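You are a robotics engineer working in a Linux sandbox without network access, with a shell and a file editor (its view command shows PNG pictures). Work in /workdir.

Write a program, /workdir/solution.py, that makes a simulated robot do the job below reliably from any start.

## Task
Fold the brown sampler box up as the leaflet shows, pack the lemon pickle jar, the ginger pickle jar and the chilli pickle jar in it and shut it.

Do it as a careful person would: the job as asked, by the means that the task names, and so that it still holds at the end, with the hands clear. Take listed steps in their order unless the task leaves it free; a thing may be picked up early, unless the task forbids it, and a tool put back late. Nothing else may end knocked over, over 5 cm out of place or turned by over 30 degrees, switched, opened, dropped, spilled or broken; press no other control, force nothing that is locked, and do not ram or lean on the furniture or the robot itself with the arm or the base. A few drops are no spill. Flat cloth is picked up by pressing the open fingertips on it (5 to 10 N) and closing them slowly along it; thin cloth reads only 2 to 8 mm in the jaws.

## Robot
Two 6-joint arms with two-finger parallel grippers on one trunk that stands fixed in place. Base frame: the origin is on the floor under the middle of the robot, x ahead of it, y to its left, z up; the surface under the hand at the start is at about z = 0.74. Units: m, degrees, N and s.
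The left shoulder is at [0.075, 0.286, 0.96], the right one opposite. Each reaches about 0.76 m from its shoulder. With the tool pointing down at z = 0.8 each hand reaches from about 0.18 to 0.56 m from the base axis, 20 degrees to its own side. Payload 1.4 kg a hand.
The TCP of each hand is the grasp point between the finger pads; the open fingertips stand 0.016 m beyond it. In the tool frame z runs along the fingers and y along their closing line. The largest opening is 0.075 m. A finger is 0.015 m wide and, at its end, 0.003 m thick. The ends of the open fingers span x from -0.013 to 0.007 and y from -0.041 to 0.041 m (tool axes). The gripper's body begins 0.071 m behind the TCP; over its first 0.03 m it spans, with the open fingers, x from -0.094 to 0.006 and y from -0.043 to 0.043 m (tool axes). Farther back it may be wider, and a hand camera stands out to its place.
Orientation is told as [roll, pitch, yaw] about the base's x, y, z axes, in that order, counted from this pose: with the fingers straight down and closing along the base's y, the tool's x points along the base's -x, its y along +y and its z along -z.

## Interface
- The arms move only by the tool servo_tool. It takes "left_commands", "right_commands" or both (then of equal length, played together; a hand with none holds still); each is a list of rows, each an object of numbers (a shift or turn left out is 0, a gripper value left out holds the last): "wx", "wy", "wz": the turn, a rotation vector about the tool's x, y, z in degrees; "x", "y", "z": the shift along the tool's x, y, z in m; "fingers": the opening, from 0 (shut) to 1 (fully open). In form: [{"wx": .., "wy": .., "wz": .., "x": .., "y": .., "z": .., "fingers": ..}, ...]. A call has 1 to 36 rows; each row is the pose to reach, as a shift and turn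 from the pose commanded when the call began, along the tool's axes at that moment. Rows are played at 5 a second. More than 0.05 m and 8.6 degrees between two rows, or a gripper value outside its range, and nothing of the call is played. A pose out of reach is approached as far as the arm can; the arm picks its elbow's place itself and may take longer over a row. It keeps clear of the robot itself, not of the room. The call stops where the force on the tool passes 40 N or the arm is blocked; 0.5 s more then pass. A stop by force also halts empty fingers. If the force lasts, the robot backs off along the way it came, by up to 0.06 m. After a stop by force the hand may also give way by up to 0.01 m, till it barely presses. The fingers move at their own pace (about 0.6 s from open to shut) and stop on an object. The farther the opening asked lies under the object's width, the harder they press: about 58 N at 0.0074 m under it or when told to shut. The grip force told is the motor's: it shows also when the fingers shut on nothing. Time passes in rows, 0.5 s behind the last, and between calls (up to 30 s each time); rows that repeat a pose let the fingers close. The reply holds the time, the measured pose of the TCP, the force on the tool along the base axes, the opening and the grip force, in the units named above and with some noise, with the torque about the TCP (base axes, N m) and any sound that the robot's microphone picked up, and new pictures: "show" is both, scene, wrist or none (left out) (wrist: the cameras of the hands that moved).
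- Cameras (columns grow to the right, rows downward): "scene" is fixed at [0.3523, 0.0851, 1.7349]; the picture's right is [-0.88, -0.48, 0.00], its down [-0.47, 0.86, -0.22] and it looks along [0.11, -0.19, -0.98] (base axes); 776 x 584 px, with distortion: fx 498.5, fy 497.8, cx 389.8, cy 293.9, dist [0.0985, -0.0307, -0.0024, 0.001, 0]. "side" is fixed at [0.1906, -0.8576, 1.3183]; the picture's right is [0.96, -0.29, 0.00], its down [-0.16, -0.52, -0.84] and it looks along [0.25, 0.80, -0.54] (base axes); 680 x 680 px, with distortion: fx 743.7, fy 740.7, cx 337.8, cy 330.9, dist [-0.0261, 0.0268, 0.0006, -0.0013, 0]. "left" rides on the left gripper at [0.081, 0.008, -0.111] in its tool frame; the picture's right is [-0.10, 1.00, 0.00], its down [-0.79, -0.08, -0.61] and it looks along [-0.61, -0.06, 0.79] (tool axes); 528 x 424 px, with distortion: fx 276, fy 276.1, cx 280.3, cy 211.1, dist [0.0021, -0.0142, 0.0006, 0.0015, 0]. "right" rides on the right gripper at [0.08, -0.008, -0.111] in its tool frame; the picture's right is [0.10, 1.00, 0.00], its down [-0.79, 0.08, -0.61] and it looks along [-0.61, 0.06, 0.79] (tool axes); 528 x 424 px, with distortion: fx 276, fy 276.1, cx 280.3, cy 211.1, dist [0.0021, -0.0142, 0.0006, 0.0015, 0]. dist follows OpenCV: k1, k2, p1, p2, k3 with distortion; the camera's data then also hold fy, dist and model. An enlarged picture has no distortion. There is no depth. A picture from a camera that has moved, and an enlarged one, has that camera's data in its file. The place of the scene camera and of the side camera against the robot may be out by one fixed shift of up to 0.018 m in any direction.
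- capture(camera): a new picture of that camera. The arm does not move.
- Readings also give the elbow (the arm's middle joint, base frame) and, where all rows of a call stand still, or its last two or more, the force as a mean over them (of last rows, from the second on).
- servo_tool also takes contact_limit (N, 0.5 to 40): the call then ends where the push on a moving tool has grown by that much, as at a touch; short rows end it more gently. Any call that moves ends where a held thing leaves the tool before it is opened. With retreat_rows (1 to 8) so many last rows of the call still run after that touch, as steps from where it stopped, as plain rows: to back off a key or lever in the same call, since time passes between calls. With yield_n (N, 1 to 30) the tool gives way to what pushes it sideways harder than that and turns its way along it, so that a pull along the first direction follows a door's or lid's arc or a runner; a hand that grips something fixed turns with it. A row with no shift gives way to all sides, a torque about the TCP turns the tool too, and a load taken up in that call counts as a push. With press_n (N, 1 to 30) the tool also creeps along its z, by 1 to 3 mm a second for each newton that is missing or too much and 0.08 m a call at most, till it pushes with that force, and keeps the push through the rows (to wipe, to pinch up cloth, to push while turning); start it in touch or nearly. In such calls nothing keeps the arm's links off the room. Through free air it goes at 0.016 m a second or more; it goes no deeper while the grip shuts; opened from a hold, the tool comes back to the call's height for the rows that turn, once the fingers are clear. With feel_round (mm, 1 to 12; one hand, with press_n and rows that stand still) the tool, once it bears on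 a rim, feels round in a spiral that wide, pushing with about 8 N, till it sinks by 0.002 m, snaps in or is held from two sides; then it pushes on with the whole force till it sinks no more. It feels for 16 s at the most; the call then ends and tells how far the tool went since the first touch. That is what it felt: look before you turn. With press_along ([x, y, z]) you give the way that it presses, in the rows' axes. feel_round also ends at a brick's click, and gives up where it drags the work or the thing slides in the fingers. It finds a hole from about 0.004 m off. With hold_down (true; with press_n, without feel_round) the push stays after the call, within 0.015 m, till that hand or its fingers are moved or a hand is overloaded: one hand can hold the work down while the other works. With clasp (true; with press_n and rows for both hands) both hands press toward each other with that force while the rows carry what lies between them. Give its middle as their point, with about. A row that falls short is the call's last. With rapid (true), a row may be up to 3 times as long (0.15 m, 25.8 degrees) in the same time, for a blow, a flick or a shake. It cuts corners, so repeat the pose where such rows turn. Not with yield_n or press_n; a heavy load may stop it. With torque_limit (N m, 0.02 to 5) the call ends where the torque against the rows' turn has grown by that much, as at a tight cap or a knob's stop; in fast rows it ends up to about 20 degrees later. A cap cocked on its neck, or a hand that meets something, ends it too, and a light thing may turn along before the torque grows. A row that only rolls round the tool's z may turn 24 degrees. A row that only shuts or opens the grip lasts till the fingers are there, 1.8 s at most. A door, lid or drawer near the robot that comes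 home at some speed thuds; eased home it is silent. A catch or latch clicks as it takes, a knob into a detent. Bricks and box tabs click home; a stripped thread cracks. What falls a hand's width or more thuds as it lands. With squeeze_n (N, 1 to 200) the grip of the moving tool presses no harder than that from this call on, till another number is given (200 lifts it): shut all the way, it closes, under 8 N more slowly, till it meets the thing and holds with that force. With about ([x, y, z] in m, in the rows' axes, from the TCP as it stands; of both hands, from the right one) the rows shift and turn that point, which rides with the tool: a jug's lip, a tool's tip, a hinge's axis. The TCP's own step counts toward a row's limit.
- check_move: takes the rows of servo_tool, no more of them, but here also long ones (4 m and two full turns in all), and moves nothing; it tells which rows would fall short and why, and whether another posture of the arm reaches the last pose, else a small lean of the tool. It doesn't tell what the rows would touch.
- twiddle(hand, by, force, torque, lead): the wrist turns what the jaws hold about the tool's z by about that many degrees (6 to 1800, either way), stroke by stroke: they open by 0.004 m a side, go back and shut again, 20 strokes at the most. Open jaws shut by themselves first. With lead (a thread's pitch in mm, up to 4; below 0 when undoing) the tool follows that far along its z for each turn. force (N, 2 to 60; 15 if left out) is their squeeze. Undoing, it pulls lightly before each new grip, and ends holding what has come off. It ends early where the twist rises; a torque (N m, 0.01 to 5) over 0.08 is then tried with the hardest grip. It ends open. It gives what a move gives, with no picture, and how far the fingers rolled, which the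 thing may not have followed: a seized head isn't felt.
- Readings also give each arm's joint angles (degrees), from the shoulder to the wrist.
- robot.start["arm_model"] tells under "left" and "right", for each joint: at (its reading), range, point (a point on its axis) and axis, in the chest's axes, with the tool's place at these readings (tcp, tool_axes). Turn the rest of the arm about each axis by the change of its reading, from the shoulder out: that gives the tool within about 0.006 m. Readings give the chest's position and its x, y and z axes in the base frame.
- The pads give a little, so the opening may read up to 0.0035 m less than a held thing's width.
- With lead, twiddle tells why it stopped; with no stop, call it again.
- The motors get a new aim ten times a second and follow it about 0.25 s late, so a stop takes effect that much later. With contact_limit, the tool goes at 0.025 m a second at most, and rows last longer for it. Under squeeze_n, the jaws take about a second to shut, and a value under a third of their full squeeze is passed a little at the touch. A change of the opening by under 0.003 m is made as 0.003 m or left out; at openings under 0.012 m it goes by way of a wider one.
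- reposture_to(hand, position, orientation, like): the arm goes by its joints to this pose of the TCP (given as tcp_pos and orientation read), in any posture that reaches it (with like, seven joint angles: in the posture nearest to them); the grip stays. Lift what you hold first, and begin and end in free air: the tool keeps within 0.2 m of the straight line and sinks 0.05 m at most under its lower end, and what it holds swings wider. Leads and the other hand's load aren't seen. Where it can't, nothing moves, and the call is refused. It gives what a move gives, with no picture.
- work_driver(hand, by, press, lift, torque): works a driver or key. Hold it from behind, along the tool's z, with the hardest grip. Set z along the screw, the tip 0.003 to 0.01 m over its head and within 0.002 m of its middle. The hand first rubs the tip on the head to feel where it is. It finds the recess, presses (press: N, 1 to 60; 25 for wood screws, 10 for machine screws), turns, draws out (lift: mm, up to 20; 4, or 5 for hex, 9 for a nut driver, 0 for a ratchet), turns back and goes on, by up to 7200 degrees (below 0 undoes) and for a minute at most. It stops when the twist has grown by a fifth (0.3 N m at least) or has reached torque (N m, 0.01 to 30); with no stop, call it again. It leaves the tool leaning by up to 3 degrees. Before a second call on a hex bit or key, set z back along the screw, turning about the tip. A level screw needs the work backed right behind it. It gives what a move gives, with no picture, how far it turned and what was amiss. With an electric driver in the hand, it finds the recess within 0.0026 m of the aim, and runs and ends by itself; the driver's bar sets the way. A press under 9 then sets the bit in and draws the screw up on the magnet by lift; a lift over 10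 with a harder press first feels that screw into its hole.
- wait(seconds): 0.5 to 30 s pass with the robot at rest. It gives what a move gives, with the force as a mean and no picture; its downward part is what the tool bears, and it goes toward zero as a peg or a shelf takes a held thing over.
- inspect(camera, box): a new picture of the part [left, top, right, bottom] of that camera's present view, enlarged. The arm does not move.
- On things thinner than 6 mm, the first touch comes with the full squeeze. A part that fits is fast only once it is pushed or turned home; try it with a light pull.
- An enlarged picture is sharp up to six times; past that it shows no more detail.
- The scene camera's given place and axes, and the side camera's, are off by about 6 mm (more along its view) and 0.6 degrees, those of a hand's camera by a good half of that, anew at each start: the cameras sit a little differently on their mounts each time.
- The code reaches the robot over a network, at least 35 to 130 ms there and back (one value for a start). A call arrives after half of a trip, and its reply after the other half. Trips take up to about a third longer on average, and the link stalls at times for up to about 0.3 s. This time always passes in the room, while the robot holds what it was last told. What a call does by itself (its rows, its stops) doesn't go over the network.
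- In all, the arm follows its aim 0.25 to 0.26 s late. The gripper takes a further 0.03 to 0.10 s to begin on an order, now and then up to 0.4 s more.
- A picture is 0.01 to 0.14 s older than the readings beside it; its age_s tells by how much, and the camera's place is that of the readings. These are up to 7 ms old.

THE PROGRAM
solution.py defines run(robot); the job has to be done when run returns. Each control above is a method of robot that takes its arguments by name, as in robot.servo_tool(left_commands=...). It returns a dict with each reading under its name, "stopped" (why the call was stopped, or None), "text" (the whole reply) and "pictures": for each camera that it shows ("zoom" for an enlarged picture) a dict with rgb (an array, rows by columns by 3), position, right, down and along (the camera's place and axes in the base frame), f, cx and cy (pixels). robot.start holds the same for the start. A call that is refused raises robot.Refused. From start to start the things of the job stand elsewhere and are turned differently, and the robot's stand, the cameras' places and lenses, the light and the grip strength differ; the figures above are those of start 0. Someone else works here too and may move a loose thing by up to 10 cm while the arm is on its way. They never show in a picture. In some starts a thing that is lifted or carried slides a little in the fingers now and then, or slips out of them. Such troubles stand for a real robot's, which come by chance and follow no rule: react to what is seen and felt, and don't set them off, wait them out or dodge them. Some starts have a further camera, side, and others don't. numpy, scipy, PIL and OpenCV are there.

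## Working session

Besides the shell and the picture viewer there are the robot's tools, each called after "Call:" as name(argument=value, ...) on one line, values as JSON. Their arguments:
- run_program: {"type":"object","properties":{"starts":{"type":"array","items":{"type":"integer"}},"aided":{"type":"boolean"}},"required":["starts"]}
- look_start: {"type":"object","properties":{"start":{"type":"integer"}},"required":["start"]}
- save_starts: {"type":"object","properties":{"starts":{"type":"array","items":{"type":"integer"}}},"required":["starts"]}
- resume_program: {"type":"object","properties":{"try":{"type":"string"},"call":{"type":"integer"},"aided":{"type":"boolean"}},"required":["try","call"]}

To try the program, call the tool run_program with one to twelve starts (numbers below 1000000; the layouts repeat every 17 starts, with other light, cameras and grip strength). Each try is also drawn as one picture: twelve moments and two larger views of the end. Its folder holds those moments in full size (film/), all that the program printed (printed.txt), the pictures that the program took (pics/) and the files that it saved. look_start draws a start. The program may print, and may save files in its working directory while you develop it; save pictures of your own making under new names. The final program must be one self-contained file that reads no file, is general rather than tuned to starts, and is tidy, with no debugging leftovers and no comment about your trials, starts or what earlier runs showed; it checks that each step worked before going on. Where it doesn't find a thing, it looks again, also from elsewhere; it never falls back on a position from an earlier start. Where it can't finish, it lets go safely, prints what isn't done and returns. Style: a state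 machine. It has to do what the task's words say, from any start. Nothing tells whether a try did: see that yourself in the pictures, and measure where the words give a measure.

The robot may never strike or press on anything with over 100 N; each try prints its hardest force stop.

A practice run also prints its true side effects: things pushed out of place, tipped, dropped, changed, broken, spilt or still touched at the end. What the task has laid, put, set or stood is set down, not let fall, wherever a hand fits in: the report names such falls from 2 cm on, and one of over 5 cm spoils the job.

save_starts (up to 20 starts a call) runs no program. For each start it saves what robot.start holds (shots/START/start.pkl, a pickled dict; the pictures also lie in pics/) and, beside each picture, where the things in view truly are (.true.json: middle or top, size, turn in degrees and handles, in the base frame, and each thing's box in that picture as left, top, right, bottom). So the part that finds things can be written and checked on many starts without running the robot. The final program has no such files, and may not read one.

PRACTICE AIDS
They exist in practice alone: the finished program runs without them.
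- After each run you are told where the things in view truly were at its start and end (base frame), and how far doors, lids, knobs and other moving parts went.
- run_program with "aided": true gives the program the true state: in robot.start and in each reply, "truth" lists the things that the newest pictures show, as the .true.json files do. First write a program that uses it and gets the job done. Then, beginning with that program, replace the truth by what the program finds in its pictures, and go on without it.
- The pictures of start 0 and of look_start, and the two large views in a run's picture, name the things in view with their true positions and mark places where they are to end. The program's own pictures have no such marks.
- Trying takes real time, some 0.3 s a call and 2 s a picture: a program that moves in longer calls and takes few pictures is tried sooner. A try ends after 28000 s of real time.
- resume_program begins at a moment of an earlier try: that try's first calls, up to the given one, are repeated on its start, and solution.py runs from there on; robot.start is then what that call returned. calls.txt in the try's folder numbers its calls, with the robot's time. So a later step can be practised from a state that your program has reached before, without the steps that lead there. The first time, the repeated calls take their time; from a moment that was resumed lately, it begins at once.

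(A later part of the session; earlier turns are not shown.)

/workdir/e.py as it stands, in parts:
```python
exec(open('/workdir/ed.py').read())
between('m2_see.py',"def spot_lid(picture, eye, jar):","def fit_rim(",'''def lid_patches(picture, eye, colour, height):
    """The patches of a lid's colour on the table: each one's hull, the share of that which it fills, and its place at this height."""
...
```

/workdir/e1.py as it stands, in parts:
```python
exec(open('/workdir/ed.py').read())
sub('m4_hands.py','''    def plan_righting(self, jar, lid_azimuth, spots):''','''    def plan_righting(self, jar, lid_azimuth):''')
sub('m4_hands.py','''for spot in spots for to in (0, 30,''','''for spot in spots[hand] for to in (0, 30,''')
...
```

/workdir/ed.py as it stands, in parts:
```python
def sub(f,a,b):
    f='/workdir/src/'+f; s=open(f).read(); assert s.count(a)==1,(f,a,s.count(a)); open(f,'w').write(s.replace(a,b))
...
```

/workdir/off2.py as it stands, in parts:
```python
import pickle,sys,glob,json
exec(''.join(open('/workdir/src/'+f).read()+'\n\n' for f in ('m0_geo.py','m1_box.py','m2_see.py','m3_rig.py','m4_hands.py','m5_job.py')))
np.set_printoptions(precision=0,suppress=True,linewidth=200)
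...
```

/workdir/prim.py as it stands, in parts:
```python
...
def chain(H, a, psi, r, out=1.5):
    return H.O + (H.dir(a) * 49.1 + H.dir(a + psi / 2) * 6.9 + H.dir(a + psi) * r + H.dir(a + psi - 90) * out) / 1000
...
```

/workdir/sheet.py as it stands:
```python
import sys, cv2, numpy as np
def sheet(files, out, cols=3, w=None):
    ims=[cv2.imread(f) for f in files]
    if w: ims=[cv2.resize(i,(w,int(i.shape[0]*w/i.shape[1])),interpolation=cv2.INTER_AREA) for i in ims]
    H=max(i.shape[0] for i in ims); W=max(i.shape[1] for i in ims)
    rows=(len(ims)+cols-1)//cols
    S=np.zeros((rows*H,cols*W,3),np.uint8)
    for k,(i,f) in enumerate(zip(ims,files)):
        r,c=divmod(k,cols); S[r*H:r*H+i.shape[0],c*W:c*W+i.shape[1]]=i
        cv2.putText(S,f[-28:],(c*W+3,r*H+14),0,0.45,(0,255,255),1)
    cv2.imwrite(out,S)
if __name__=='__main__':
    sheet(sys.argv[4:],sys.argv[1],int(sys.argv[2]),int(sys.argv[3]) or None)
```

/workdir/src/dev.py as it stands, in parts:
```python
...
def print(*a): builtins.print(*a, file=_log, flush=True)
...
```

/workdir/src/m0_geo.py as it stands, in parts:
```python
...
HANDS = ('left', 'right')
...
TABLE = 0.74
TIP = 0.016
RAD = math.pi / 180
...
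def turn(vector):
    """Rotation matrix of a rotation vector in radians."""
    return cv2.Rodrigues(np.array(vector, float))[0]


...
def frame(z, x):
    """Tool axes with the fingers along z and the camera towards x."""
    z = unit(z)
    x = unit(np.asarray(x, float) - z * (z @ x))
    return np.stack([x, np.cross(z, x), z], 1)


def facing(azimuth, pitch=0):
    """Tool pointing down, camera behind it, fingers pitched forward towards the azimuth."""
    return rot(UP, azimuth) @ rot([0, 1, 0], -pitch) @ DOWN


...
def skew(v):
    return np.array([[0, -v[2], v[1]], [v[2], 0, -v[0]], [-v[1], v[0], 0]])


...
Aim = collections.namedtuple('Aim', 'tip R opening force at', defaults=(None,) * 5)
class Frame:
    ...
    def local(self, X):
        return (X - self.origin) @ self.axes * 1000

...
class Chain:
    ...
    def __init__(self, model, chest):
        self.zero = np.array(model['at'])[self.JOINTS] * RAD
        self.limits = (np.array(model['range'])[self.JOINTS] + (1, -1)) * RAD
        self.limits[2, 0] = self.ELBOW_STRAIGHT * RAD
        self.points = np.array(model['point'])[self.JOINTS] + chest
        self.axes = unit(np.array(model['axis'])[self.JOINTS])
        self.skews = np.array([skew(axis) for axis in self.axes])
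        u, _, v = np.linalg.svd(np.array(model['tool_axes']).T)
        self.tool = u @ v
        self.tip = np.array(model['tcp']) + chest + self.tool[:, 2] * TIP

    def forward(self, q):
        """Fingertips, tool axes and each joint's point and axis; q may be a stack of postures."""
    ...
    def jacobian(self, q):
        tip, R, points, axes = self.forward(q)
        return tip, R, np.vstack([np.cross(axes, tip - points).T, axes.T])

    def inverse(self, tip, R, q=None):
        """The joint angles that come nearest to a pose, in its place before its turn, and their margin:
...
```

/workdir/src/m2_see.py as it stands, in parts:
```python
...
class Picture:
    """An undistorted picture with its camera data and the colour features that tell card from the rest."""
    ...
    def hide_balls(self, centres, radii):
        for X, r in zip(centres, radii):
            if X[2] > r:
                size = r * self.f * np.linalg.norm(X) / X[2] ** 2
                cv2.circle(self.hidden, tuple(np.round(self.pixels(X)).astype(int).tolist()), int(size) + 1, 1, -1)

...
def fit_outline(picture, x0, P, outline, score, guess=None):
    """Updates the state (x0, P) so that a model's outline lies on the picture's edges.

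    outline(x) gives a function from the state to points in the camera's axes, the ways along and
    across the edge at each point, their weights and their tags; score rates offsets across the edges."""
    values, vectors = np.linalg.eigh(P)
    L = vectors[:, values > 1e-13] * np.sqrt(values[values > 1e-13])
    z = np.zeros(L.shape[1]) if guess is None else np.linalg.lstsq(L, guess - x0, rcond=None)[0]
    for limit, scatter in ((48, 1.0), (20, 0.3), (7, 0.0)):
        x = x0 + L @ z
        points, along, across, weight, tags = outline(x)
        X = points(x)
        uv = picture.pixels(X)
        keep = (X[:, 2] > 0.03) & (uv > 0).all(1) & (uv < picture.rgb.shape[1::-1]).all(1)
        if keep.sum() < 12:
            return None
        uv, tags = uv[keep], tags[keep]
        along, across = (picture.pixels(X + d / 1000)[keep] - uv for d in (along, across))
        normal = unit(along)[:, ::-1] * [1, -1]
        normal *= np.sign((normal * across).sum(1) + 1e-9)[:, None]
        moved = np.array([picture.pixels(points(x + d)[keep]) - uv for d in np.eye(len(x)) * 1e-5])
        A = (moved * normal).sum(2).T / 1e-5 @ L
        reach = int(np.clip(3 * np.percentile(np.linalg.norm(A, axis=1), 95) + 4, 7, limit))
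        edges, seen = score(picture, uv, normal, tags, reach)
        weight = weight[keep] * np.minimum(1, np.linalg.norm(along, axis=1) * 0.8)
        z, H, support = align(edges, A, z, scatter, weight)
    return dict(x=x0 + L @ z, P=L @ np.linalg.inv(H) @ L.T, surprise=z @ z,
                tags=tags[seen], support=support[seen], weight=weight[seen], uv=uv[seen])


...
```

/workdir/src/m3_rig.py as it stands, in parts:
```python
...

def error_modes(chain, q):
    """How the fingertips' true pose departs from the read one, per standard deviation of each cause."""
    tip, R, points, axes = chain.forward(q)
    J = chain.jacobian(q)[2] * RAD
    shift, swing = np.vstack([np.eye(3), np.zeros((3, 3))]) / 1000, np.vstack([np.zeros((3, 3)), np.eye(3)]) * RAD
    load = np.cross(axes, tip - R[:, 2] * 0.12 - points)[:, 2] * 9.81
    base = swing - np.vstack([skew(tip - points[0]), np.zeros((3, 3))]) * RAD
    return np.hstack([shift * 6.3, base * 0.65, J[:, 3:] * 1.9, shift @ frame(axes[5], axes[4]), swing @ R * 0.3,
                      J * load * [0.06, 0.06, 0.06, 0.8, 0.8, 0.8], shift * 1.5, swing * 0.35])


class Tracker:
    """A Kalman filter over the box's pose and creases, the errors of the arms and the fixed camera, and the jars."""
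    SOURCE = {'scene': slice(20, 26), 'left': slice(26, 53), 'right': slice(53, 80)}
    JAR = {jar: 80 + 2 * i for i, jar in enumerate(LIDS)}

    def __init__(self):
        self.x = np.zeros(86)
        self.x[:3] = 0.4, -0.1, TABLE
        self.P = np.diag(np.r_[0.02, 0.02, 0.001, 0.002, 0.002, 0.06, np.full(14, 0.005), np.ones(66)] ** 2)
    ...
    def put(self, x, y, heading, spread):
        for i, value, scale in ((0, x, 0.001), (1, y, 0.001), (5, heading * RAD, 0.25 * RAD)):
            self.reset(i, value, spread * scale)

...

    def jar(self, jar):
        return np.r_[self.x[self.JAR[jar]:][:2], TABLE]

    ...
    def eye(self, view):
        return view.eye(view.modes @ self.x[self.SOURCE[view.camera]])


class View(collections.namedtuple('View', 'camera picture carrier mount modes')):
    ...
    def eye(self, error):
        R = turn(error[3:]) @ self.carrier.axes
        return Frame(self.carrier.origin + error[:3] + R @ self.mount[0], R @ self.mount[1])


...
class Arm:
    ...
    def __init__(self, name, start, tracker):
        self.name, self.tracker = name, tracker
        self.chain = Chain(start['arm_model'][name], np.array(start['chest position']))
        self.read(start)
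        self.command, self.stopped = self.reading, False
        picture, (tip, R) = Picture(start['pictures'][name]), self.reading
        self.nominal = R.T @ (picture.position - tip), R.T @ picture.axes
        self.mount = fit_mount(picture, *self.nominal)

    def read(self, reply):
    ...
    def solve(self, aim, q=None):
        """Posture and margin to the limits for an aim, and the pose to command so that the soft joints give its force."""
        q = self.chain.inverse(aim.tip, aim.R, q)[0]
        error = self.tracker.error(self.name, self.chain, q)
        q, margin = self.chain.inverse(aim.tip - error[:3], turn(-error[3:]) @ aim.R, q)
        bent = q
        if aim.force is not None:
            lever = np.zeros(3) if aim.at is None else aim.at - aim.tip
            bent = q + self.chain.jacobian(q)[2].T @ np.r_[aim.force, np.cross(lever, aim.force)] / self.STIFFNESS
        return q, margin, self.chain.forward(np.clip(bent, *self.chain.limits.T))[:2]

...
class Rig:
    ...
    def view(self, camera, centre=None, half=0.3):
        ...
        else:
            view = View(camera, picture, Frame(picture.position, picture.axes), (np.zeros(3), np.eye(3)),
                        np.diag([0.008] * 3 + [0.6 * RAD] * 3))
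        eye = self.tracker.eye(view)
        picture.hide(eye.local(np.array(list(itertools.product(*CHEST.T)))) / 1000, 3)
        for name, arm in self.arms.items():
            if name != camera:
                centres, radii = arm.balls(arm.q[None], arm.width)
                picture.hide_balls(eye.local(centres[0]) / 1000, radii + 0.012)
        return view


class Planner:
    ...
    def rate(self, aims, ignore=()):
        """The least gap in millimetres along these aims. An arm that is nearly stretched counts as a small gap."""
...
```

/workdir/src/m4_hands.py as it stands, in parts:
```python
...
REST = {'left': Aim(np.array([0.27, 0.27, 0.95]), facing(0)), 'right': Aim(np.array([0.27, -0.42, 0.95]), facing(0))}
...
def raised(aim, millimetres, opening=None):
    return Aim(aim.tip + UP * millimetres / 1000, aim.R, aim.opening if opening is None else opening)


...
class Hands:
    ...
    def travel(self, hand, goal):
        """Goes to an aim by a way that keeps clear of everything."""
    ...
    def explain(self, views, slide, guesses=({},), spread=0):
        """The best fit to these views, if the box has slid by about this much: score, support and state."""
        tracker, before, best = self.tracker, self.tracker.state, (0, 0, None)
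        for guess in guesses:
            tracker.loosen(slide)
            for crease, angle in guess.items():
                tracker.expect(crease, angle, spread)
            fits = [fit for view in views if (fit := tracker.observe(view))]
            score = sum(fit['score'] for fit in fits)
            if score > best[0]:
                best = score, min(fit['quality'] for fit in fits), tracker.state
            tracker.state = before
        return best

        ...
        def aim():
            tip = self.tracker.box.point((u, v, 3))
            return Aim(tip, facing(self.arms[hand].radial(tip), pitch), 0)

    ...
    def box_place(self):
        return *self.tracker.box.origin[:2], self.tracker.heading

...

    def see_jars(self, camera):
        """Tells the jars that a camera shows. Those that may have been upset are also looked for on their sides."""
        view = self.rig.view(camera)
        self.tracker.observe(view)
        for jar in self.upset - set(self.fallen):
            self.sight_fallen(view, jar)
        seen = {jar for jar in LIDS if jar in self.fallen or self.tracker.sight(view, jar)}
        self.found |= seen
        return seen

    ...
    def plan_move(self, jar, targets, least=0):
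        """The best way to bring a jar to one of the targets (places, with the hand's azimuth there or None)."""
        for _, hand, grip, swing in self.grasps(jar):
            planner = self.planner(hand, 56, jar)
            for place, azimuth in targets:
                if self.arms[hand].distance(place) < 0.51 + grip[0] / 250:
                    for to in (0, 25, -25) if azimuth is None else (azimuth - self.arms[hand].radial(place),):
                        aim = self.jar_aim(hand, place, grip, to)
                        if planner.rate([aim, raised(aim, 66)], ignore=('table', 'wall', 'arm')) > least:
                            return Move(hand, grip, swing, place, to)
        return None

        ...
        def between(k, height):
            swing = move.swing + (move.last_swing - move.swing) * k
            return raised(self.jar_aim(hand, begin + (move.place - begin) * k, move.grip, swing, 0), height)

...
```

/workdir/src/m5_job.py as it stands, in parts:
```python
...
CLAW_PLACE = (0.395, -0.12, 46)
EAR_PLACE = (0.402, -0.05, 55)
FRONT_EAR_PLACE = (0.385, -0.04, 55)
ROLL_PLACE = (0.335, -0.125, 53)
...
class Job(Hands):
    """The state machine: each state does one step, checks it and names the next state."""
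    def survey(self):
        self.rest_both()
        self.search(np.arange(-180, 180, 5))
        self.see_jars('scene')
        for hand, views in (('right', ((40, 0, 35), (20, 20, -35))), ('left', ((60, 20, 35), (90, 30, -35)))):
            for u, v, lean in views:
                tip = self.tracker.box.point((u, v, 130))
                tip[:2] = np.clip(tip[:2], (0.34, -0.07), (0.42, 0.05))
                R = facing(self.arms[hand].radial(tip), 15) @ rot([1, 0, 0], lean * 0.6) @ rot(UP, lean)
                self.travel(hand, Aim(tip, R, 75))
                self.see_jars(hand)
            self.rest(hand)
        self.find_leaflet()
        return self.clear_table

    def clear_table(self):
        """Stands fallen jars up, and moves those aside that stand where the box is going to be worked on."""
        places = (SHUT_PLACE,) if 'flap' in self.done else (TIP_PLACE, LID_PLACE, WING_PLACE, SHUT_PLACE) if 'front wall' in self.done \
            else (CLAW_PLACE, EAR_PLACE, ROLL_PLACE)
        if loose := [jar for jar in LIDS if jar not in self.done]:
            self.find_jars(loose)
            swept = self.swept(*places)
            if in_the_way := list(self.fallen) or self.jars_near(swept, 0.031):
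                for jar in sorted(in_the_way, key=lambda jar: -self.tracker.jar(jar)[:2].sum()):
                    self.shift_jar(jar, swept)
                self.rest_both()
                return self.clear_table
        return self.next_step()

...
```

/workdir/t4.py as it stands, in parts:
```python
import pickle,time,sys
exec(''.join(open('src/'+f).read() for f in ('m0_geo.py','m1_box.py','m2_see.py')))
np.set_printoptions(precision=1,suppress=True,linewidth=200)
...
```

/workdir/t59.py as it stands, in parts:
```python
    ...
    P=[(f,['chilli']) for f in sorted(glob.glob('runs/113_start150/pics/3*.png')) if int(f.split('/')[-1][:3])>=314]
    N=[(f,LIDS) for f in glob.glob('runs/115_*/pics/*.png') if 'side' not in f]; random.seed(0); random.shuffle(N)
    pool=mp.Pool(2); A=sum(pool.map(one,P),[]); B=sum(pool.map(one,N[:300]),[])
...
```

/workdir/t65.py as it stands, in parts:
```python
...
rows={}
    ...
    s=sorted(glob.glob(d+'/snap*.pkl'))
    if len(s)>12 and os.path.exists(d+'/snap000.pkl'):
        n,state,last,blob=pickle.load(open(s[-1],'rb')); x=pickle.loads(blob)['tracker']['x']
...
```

```bash
cd /workdir && cat > t68.py <<'E'
exec(open('t65.py').read().split("def errs")[0])
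X=np.array([x[tr.SOURCE[h]] for st,(x,E,q0) in rows.items() if st%17!=16 for h in HANDS])
print(X.mean(0)); print(X.std(0))
print(np.array([x[20:26] for x,_,_ in rows.values()]).std(0))
E
python3 t68.py; grep -n "SOURCE\|ones(21\|ones(66\|zeros(86" src/*.py | cut -c1-140; sed -n 1,45p src/m0_geo.py; cp -r src src_117
```

```text
[ 0.2  0.5 -0.1 -0.1 -0.8 -0.2  0.1 -0.1  0.2  0.4  0.4  0.6 -0.2  0.1 -0.   0.  -0.6 -0.9 -0.6 -0.6  0.5 -0.3  0.1 -0.5 -0.  -0.1 -0.1]
[0.9 0.7 0.4 0.5 0.5 0.7 1.1 0.7 1.1 0.5 0.5 0.5 0.5 0.6 0.4 0.  0.6 0.6 0.4 0.5 0.5 0.9 1.3 0.9 0.6 0.6 0.6]
[1.2 1.  0.9 0.7 0.6 0.7]
src/dev.py:50:D.seen = {}; Tracker.SOURCE['side'] = slice(20, 26)
src/m3_rig.py:25:    SOURCE = {'scene': slice(20, 26), 'left': slice(26, 53), 'right': slice(53, 80)}
src/m3_rig.py:29:        self.x = np.zeros(86)
src/m3_rig.py:31:        self.P = np.diag(np.r_[0.02, 0.02, 0.001, 0.002, 0.002, 0.06, np.full(14, 0.005), np.ones(66)] ** 2)
src/m3_rig.py:97:        return error_modes(chain, q) @ (self.x[self.SOURCE[hand]] * np.r_[np.ones(21), np.full(6, self.kept(hand, q))])
src/m3_rig.py:100:        local, kept = np.arange(self.SOURCE[hand].stop - 6, self.SOURCE[hand].stop), 0.9 * self.kept(hand, q)
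src/m3_rig.py:111:        M[:20, :20], M[20:, self.SOURCE[view.camera]] = np.eye(20), view.modes
src/m3_rig.py:147:            X = view.eye(view.modes @ x[self.SOURCE[view.camera]]).local((x[i], x[i + 1], LID_HEIGHT))
src/m3_rig.py:165:        return view.eye(view.modes @ self.x[self.SOURCE[view.camera]])
"""Folds the sampler box in the leaflet's order, packs the three jars and shuts the lid.

Lengths are metres in the base frame and millimetres in the box frame (u towards the front
wall, v towards the near side wall, z up from the table). Angles are degrees unless noted.
"""
import collections
import contextlib
import functools
import itertools
import math
import re

import cv2
import numpy as np
from scipy.spatial import cKDTree
from scipy.spatial.transform import Rotation

HANDS = ('left', 'right')
UP = np.array([0.0, 0.0, 1.0])
ALONG = np.array([0.0, 1.0, 0.0])
DOWN = np.diag([-1.0, 1.0, -1.0])
TABLE = 0.74
TIP = 0.016
RAD = math.pi / 180


# ---------------------------------------------------------------- geometry

def unit(v):
    v = np.asarray(v, float)
    return v / np.linalg.norm(v, axis=-1, keepdims=True)


def cs(angle):
    return math.cos(angle * RAD), math.sin(angle * RAD)


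def turn(vector):
    """Rotation matrix of a rotation vector in radians."""
    return cv2.Rodrigues(np.array(vector, float))[0]


def rot(axis, angle):
    return turn(unit(axis) * angle * RAD)
```

```bash
cd /workdir && cat > e31.py <<'E'
exec(open('/workdir/ed.py').read())
between('m3_rig.py','def error_modes(chain, q):','class Tracker:','''def error_modes(chain, q):
    """How the fingertips' true pose departs from the read one, per standard deviation of each cause: the arm's mount,
    its joints' offsets, the hand's build, the joints' sag, and play. The first two shift them least in the home posture."""
    tip, R, points, axes = chain.forward(q)
    J, (home_tip, _, home_J) = chain.jacobian(q)[2] * RAD, chain.home
    shift, swing = np.vstack([np.eye(3), np.zeros((3, 3))]) / 1000, np.vstack([np.zeros((3, 3)), np.eye(3)]) * RAD
    base = swing - np.vstack([skew(tip - home_tip), np.zeros((3, 3))]) * RAD
    offsets = J - np.vstack([home_J[:3], np.zeros((3, 6))]) * RAD
    load = np.cross(axes, points - tip + R[:, 2] * 0.12)[:, 2] * 9.81
    return np.hstack([shift * 2.2, base * 0.4, offsets * [0.7, 0.7, 0.7, 2.8, 2.1, 2.3], shift @ frame(axes[5], axes[4]) * 0.9,
                      swing @ R * 0.3, J * load * np.repeat([0.04, 0.5], 3), shift * 1.5, swing * 0.35])


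''')
sub('m3_rig.py',"""'left': slice(26, 53), 'right': slice(53, 80)}
    JAR = {jar: 80 + 2 * i""","""'left': slice(26, 56), 'right': slice(56, 86)}
    WRIST, SAG = np.arange(9, 12), np.arange(18, 24)
    JAR = {jar: 86 + 2 * i""")
sub('m3_rig.py',"""        self.x = np.zeros(86)
        self.x[:3] = 0.4, -0.1, TABLE
""","""        self.x = np.zeros(92)
        self.x[:3] = 0.4, -0.1, TABLE
        for hand in HANDS:
            self.x[self.SOURCE[hand].start + self.SAG] = 1.4
""")
sub('m3_rig.py','np.ones(66)','np.ones(72)')
sub('m3_rig.py','np.ones(21)','np.ones(24)')
sub('m3_rig.py','''    def jar(self, jar):
''','''    def calibrate(self, view):
        """The same for an early view from a hand, whose wrist may be so far off that the fit has to be begun from several sides."""
        before, best = self.state, (0, self.state)
        wrist = self.SOURCE[view.camera].start + self.WRIST
        for step in [0] + [far * self.P[i] / math.sqrt(self.P[i, i]) for i in wrist for far in (-2.5, 2.5)]:
            self.x += step
            fit = self.observe(view)
            if fit and fit['score'] > 1.1 * best[0]:
                best = fit['score'], self.state
            self.state = before
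            if fit and fit['quality'] > 0.7 and fit['surprise'] < 20:
                break
        self.state = best[1]

    def jar(self, jar):
''')
sub('m3_rig.py','''        q = self.chain.inverse(aim.tip, aim.R, q)[0]
        error = self.tracker.error(self.name, self.chain, q)
        q, margin = self.chain.inverse(aim.tip - error[:3], turn(-error[3:]) @ aim.R, q)
''','''        q = self.chain.inverse(aim.tip, aim.R, q)[0]
        for _ in range(4):
            error, last = self.tracker.error(self.name, self.chain, q), q
            q, margin = self.chain.inverse(aim.tip - error[:3], turn(-error[3:]) @ aim.R, q)
            if np.abs(q - last).max() * np.linalg.norm(error[3:]) < 0.002:
                break
''')
sub('m0_geo.py','''        self.tip = np.array(model['tcp']) + chest + self.tool[:, 2] * TIP
''','''        self.tip = np.array(model['tcp']) + chest + self.tool[:, 2] * TIP
        self.home = self.jacobian(self.inverse(self.points[0] * (0, 1, 0) + (0.4, 0, 0.86), facing(0))[0])
''')
sub('m4_hands.py','''    def see_jars(self, camera):
        """Tells the jars that a camera shows. Those that may have been upset are also looked for on their sides."""
        view = self.rig.view(camera)
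        self.tracker.observe(view)
''','''    def see_jars(self, camera, early=False):
        """Tells the jars that a camera shows. Those that may have been upset are also looked for on their sides."""
        view = self.rig.view(camera)
        (self.tracker.calibrate if early else self.tracker.observe)(view)
''')
sub('m5_job.py','''                self.travel(hand, Aim(tip, R, 75))
                self.see_jars(hand)
''','''                self.travel(hand, Aim(tip, R, 75))
                self.see_jars(hand, early=True)
''')
sub('m5_job.py','else (CLAW_PLACE, EAR_PLACE, ROLL_PLACE)','else (CLAW_PLACE, EAR_PLACE, FRONT_EAR_PLACE, ROLL_PLACE)')
sub('m4_hands.py',"planner.rate([aim, raised(aim, 66)], ignore=('table', 'wall', 'arm'))","planner.rate([aim, raised(aim, 66)], ignore=('table', 'arm'))")
E
python3 e31.py; cat ed.py; sed -n 45,95p src/m0_geo.py | grep -n "def "
cat > t69.py <<'E'
import sys,pickle,glob,json,re,os,time
src=sys.argv[1]
exec(''.join(open('/workdir/%s/'%src+f).read()+'\n\n' for f in ('m0_geo.py','m1_box.py','m2_see.py','m3_rig.py','m4_hands.py','m5_job.py')))
from PIL import Image
np.set_printoptions(precision=1,suppress=True,linewidth=200)
lay=pickle.load(open('lay.pkl','rb'))
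def data(f):
    j=json.load(open(f[:-4]+'.json')); j['rgb']=np.array(Image.open(f).convert('RGB')); return j
class R:
    Refused=KeyError
    def capture(s,camera): return dict(text='',pictures={camera:s.pic})
for d in sys.argv[2:]:
    d='runs/'+d; r=R(); r.start=dict(pickle.load(open(d+'/snap000.pkl','rb'))[2]); r.start['pictures']={c:data(d+'/pics/000_%s.png'%c) for c in ('left','right','scene')}
    job=Job(r); tr=job.tracker; st=int(d.split('start')[1]); T=np.array(lay[st%17]['box']); out=d[5:]+' L%d'%(st%17)
    for h in HANDS: a=job.arms[h]; a.q=a.solve(REST[h])[0]
    fs=sorted(glob.glob(d+'/pics/*.png'))[3:]; fs=[f for f in fs if not os.path.basename(f).startswith('000')][1:6]
    tr.put(*T[:3]+(.003,-.003,.5),10); ob=Tracker.observe; got=[]
    def observe(t,v):
        f=ob(t,v); got.append('-' if f is None else '%.2f/%.1f/%.0f'%(f['quality'],f['score'],f['surprise'])); return f
    tr.observe=lambda v:observe(tr,v)
    for f in fs:
        cam=f[:-4].split('_')[-1]; r.pic=data(f); got.clear()
        if cam in HANDS:
            a=job.arms[cam]; p=Picture(r.pic); Rm=p.axes@a.nominal[1].T; a.q=a.chain.inverse(p.position-Rm@a.nominal[0],Rm)[0]; a.width=75
        v=job.rig.view(cam); (tr.calibrate if cam in HANDS and hasattr(tr,'calibrate') else tr.observe)(v); out+=' %s:'%cam[0]+','.join(got)
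        if cam in HANDS: a.q=a.solve(REST[cam])[0]
    print(out,'err',(np.array(job.box_place())-T[:3])*(1000,1000,1),*([tr.x[tr.SOURCE[h]][9:12]*(2.8,2.1,2.3) for h in HANDS] if src=='src' else []),flush=True)
E
R="117_start186 115_start169 117_start180 117_start175 117_start183 117_start174"; (python3 t69.py src $R > v/o1.txt 2>&1 &  python3 t69.py src_117 $R > v/o2.txt 2>&1; wait); cat v/o1.txt v/o2.txt
```

```text
def sub(f,a,b):
    f='/workdir/src/'+f; s=open(f).read(); assert s.count(a)==1,(f,a,s.count(a)); open(f,'w').write(s.replace(a,b))
def between(f,a,b,new):
    f='/workdir/src/'+f; s=open(f).read(); assert s.count(a)==1,(f,a,s.count(a)); i=s.index(a); j=len(s) if b is None else s.index(b,i+1); open(f,'w').write(s[:i]+new+s[j:])
3:def rotvec(R):
7:def frame(z, x):
14:def facing(azimuth, pitch=0):
19:def steps(a, b, d=8):
23:def skew(v):
27:def bearing(v):
39:    def __init__(self, origin, axes):
42:    def point(self, p):
45:    def local(self, X):
48:    def aim(self, tip, fingers, camera, opening=None, force=None, at=None):
117_start186 L16 s:0.77/10.6/4 r:-,-,0.70/3.2/5 r:0.70/5.5/3,0.69/5.4/2,0.70/5.5/5,0.70/5.5/3,0.70/5.6/8,0.70/5.6/6,0.69/5.4/7 l:0.73/8.2/3 l:0.78/5.4/2 err [5.7 1.7 0.2] [ 1.6  1.2 -2.6] [ 9.7 -2.  -2. ]
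115_start169 L16 s:0.75/7.3/1 r:-,-,0.76/4.3/2 r:0.75/7.8/6 l:0.71/6.9/3 l:0.78/6.2/1 err [ 4.3  1.7 -0.3] [ 1.5  1.3 -2.4] [ 9.7 -2.1 -1.8]
117_start180 L10 s:0.82/8.9/3 r:0.74/7.1/4 r:0.70/4.5/6 l:0.81/11.1/7 l:0.73/6.0/3 err [4.1 1.  0.2] [-2.2  2.1 -4.1] [0.7 1.7 2.1]
117_start175 L5 s:0.79/7.8/1 r:0.82/3.3/4 r:0.80/8.7/13 l:0.70/6.7/2 l:0.80/8.0/4 err [ 3.8  3.  -0.1] [ 1.9  0.1 -1.3] [2.9 0.7 1.5]
117_start183 L13 s:0.61/4.0/1 r:0.77/8.8/2 r:0.77/5.8/3 l:0.69/5.6/6,0.71/6.0/11 l:0.76/8.6/10 err [-0.3  0.5  0.7] [ 3.3 -0.6  0.7] [1.1 2.1 1.5]
117_start174 L4 s:0.80/9.7/0 r:0.82/7.5/4 r:0.85/6.2/1 l:0.70/7.8/2,0.70/7.9/6,0.70/7.9/8,0.70/7.9/7,0.71/8.1/9 l:0.82/8.5/2 err [ 0.2  3.9 -0.3] [-0.4 -0.8 -1.7] [-1.3  1.8 -1. ]
117_start186 L16 s:0.77/10.6/4 r:- r:- l:0.74/8.3/3 l:0.80/7.7/3 err [2.1 2.1 0.2]
115_start169 L16 s:0.75/7.3/1 r:- r:- l:0.71/6.9/3 l:0.78/6.1/2 err [ 1.8  2.1 -0.2]
117_start180 L10 s:0.82/8.9/3 r:0.74/7.2/1 r:0.70/4.4/7 l:0.81/10.8/10 l:0.74/6.2/3 err [7.3 0.5 0.2]
117_start175 L5 s:0.79/7.8/1 r:0.73/4.2/6 r:0.79/8.5/1 l:0.70/6.7/1 l:0.81/8.1/4 err [-5.5  2.3 -0.1]
117_start183 L13 s:0.61/4.0/1 r:0.77/8.7/1 r:0.75/5.4/2 l:0.69/5.7/8 l:0.77/7.9/6 err [-5.5 -0.6  0.7]
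117_start174 L4 s:0.80/9.7/0 r:0.82/8.3/3 r:0.84/6.2/2 l:0.70/7.7/1 l:0.80/5.2/1 err [ 3.6  1.7 -0.3]
```

```bash
cd /workdir && cat > e32.py <<'E'
exec(open('/workdir/ed.py').read())
sub('m3_rig.py','''                picture.hide_balls(eye.local(centres[0]) / 1000, radii + 0.012)
''','''                upper_arm = np.linspace(*arm.chain.forward(arm.q)[2][1:3], 7)
                picture.hide_balls(eye.local(np.vstack([centres[0], upper_arm])) / 1000, np.r_[radii, np.full(7, 0.045)] + 0.012)
''')
sub('m4_hands.py','if score > best[0]:','if score > best[0] + 0.15:')
E
python3 e32.py
awk '/== flap/,0' runs/117_start171/log.txt | cut -c1-190 | head -90; sed -n 286,326p runs/117_start171/calls.txt | awk '{printf "%s:%s ", $2,$4}'; grep -n "pack\|pick\|look_out" runs/117_start171/trace.txt | head -0
```

```text
== flap call 274 t643 cpu129
  a97 SL carry<flap:2070 0:26.0/0.74 bac=23+2 box(396 -24 75 t0)
  a100 SR flap:2081 0:30.5/0.81 lid=40-1 fla=69-2 Nwi=92-1
== pack call 288 t676 cpu133
  a102 S place_box:2092 0:27.4/0.88 top=78-1 bac=12+1
  a103 S find_jars<pack:2102 s0.83 z2 Nwi=92-3
  a104 L look_out<look_at_jar:1428 NONE
== pack call 295 t694 cpu141
  a108 L look_out<look_at_jar:1428 NONE
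== pack call 301 t709 cpu149
  a112 L look_out<look_at_jar:1428 NONE
  a113 S find_jars<look_at_jar:1430 s0.85 z1 fla=69+0
== pack call 307 t724 cpu156
  a116 L look_out<look_at_jar:1428 NONE
== pack call 313 t740 cpu164
  a120 L look_out<look_at_jar:1428 NONE
== pack call 319 t756 cpu171
  a122 S place_box:2092 0:28.2/0.89 NBea=89-2
  a124 L look_out<look_at_jar:1428 NONE
== pack call 325 t771 cpu178
== pack call 340 t798 cpu187
  a135 L look_out<look_at_jar:1428 NONE
  a137 SL set_down<pack:2116 0:24.0/0.58 15:24.0/0.57
  a139 L release_jar<set_down:1485 s0.74 z9 FBea=89+1
== pack call 356 t832 cpu200
  a142 L look_out<look_at_jar:1428 NONE
  a143 L pick<pack:2115 NONE
  a144 SL set_down<pack:2116 0:28.2/0.63 15:27.8/0.62
  a146 L release_jar<set_down:1485 s0.69 z1 FBea=89-2
== pack call 372 t859 cpu206
== lower_lid call 375 t862 cpu208
  a150 R approach<lower_lid:2135 0:10.6/0.96 box(395 -28 76 t0) err(-1 -2 -0.3)
  a151 LS lower_lid:2144 0:21.1/0.81 [bac 82] [lid 72] bac=86-4 lid=68+4 box(400 -16 76 t0)
== tuck_flap call 386 t880 cpu211
  a153 LS tuck_flap:2163 0:30.3/0.71 [bac 57] [lid 55] [fla 70] bac=56+0 lid=56-1 fla=51+19 box(405 -22 71 t0)
TROUBLE the flap did not go in [('tuck_flap', 2164)]
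  a155-157 
tuck_flap: the flap did not go in
== recover call 394 t892 cpu215
  a158 LS recover:2227 0:34.9/0.79 [bac 50] [lid 54] [fla 62] fla=51+11 Fwi=94-3
== clear_table call 405 t908 cpu218
== lower_lid call 405 t908 cpu218
  a160 L approach<lower_lid:2131 0:9.2/0.80 NBea=89+11
  a161 R approach<lower_lid:2135 0:11.9/0.97 bac=50+0 lid=54-1 FBea=88+4
  a162 LS lower_lid:2144 0:20.9/0.79 [bac 88] [lid 68] bac=87+1 lid=67+0 fla=51+3 Nwi=92+0 box(411 -13 72 t0) err(-0 -4 0.2)
== tuck_flap call 416 t928 cpu223
  a164 LS tuck_flap:2163 0:39.3/0.91 [bac 87] [lid 88] [fla 90] lid=92-5 fla=87+3
== press_lid call 421 t940 cpu227
== inspect call 428 t971 cpu229
  a167 LS inspect:2187 0:41.1/0.92 [bac 86] [lid 90] [fla 90] top=93-16 inn=87+15 fla=84+6
The box is folded, packed and shut.
END call 432 t987 cpu235
668.1:capture 673.7:servo_tool 675.5:servo_tool 678.3:servo_tool 678.4:inspect 679.2:capture 688.7:servo_tool 688.8:capture 693.5:servo_tool 693.6:capture 694.2:inspect 694.8:capture 704.2:servo_tool 704.3:capture 709.3:servo_tool 709.4:capture 710.3:inspect 711.2:capture 719.8:servo_tool 719.8:capture 724.3:servo_tool 724.4:capture 725.0:inspect 725.7:capture 735.0:servo_tool 735.0:capture 739.9:servo_tool 740.0:capture 740.8:inspect 741.7:capture 750.6:servo_tool 750.7:capture 755.7:servo_tool 755.8:capture 756.7:inspect 757.5:capture 766.0:servo_tool 766.1:capture 770.8:servo_tool 770.8:capture 771.7:inspect 
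```

```bash
cd /workdir && python3 sheet.py v/a.png 4 400 runs/117_start171/a{103,104,105,108,124,128,129,130}.png; ls runs/117_start171/a1[0-3]*.png | wc -l; sed -n 215,290p src/m2_see.py; python3 - <<'E'
import pickle
lay=pickle.load(open('/workdir/lay.pkl','rb')); print(lay[1]['jars'])
for n in (288,295,301,325,340):
    b=pickle.loads(pickle.load(open('/workdir/runs/117_start171/snap%03d.pkl'%n,'rb'))[3]); print(n,(b['tracker']['x'][80:]*1000).round())
E
```

```text
40
def lid_rim(*heights):
    return np.array([(22 * cs(a)[0], 22 * cs(a)[1], z) for a in range(0, 360, 15) for z in heights]) / 1000


def lid_patches(picture, eye, colour, height):
    """The patches of a lid's colour on the table: each one's hull, the share of that which it fills, and its place at this height."""
    mask = cv2.morphologyEx((colour > 0.5).astype(np.uint8), cv2.MORPH_CLOSE, np.ones((3, 3)))
    for contour in cv2.findContours(mask, cv2.RETR_EXTERNAL, cv2.CHAIN_APPROX_NONE)[0]:
        hull = cv2.convexHull(contour).astype(np.float32)
        m = cv2.moments(hull)
        if m['m00'] >= 40:
            ray = eye.axes @ np.r_[(np.array([m['m10'], m['m01']]) / m['m00'] - picture.centre) / picture.f, 1]
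            place = eye.origin + ray * (height - eye.origin[2]) / min(ray[2], -0.05)
            if place[0] - place[1] > 0.15 and np.linalg.norm(place[:2] - (0.5, 0)) < 0.45:
                yield hull, cv2.contourArea(contour) / m['m00'], place


def spot_lid(picture, eye, jar):
    """The middle of a standing jar's lid and how uncertain that is in millimetres, or None. eye is the camera's frame."""
    best = 0.5, None
    for hull, filled, place in lid_patches(picture, eye, picture.lid_colour(jar), LID_HEIGHT):
        model = cv2.convexHull(picture.pixels(eye.local(place + lid_rim(-3.5, 3.5)) / 1000).astype(np.float32))
        common = cv2.intersectConvexConvex(hull, model)[0]
        fit = common / (cv2.contourArea(hull) + cv2.contourArea(model) - common) * filled ** 0.5
        if fit > best[0]:
            best = fit, (place, hull[:, 0])
    if best[1] is None:
        return None
    place, doubt = fit_rim(picture, eye, *best[1])
    return place, doubt + 12 * max(0.72 - best[0], 0)


def jar_skin():
    """Points on a jar, from the middle of its lid, and their normals times the areas that they stand for, in millimetres."""
    ring = np.array([(*cs(a), 0) for a in range(0, 360, 15)])
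    parts = [(ring * 22 + UP * z, ring * 5.8 * width) for z, width in ((2, 3.5), (-2, 3.5), (-9, 11), (-20, 11), (-31, 11))]
    parts += [(ring * r + UP * z, ring * 0 + UP * np.sign(z) * 1.9 * r) for r in (4, 11, 18) for z in (3.5, -36.5)]
    return map(np.vstack, zip(*parts))


def spot_fallen(picture, eye, jar):
    """The middle of a jar and the azimuth that its lid faces, if it plainly lies on its side; otherwise None."""
    def fitted(places, R, step):
        lids = places + np.array(list(itertools.product(range(-4, 5), range(-4, 5), [0]))) * step / 1000
        area = np.maximum(normals @ R.T @ unit(eye.origin - places), 0)
        uv = picture.pixels(eye.local(lids[:, None] + points @ R.T / 1000) / 1000)
        like = np.where(on_lid, picture.sample(colour, uv), picture.sample(dark, uv))
        scores = np.where(on_lid, 2 * like - 1, 0.5 * like - 0.2) * (1 - picture.sample(picture.hidden, uv, 1)) @ area
        k = np.argmax(scores)
        return scores[k], min(np.average(like[k], weights=area * part) for part in (on_lid, ~on_lid)), *lids[k]

    def lying_fit(place, azimuth, step):
        return *fitted(np.r_[place[:2], TABLE + 0.022], rot(UP, azimuth) @ rot(ALONG, 90), step), azimuth

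    (points, normals), colour = jar_skin(), picture.lid_colour(jar)
    on_lid, dark = points[:, 2] > -4, ramp(cv2.blur(picture.light, (101, 101)) - picture.light, 0.1, 0.45)
    upright = max((fitted(place, np.eye(3), 4)[0] for _, _, place in lid_patches(picture, eye, colour, LID_HEIGHT)), default=0)
    fits = [lying_fit(place, azimuth, 3) for _, _, place in lid_patches(picture, eye, colour, TABLE + 0.03) for azimuth in range(0, 360, 12)]
    if fits:
        *_, x, y, _, rough = max(fits)
        score, likeness, x, y, _, azimuth = max(lying_fit(np.array([x, y]), rough + turned, 1) for turned in range(-9, 10, 3))
        if score > 250 and upright < -200 and likeness > 0.55:
            return np.array([x, y, TABLE]) - rot(UP, azimuth)[:, 0] * 0.0165, azimuth
    return None


def fit_rim(picture, eye, place, patch):
    """Lays a lid's upper rim on the outline of its patch of colour, on the side away from the jar's label."""
    def pixels(X):
        return picture.pixels(eye.local(X) / 1000)

    def misses(place):
        gaps = (pixels(place + lid_rim(3)) @ normals).max(0) - (patch @ normals).max(0) - 0.5
        return np.r_[gaps * eye.local(place)[2] / picture.f, (place[2] - LID_HEIGHT) * 250]

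    normals = np.array([cs(bearing(pixels(place + UP * 0.01) - pixels(place)) + a) for a in range(-90, 91, 15)]).T
{'lemon': [0.384, 0.126], 'ginger': [0.573, 0.031], 'chilli': [0.47, 0.093]}
288 [585. 114. 614.  65. 534. 144.]
295 [585. 113. 614.  64. 534. 143.]
301 [585. 113. 614.  64. 533. 143.]
325 [585. 112. 613.  64. 533. 143.]
340 [443. -17. 613.  63. 533. 143.]
```

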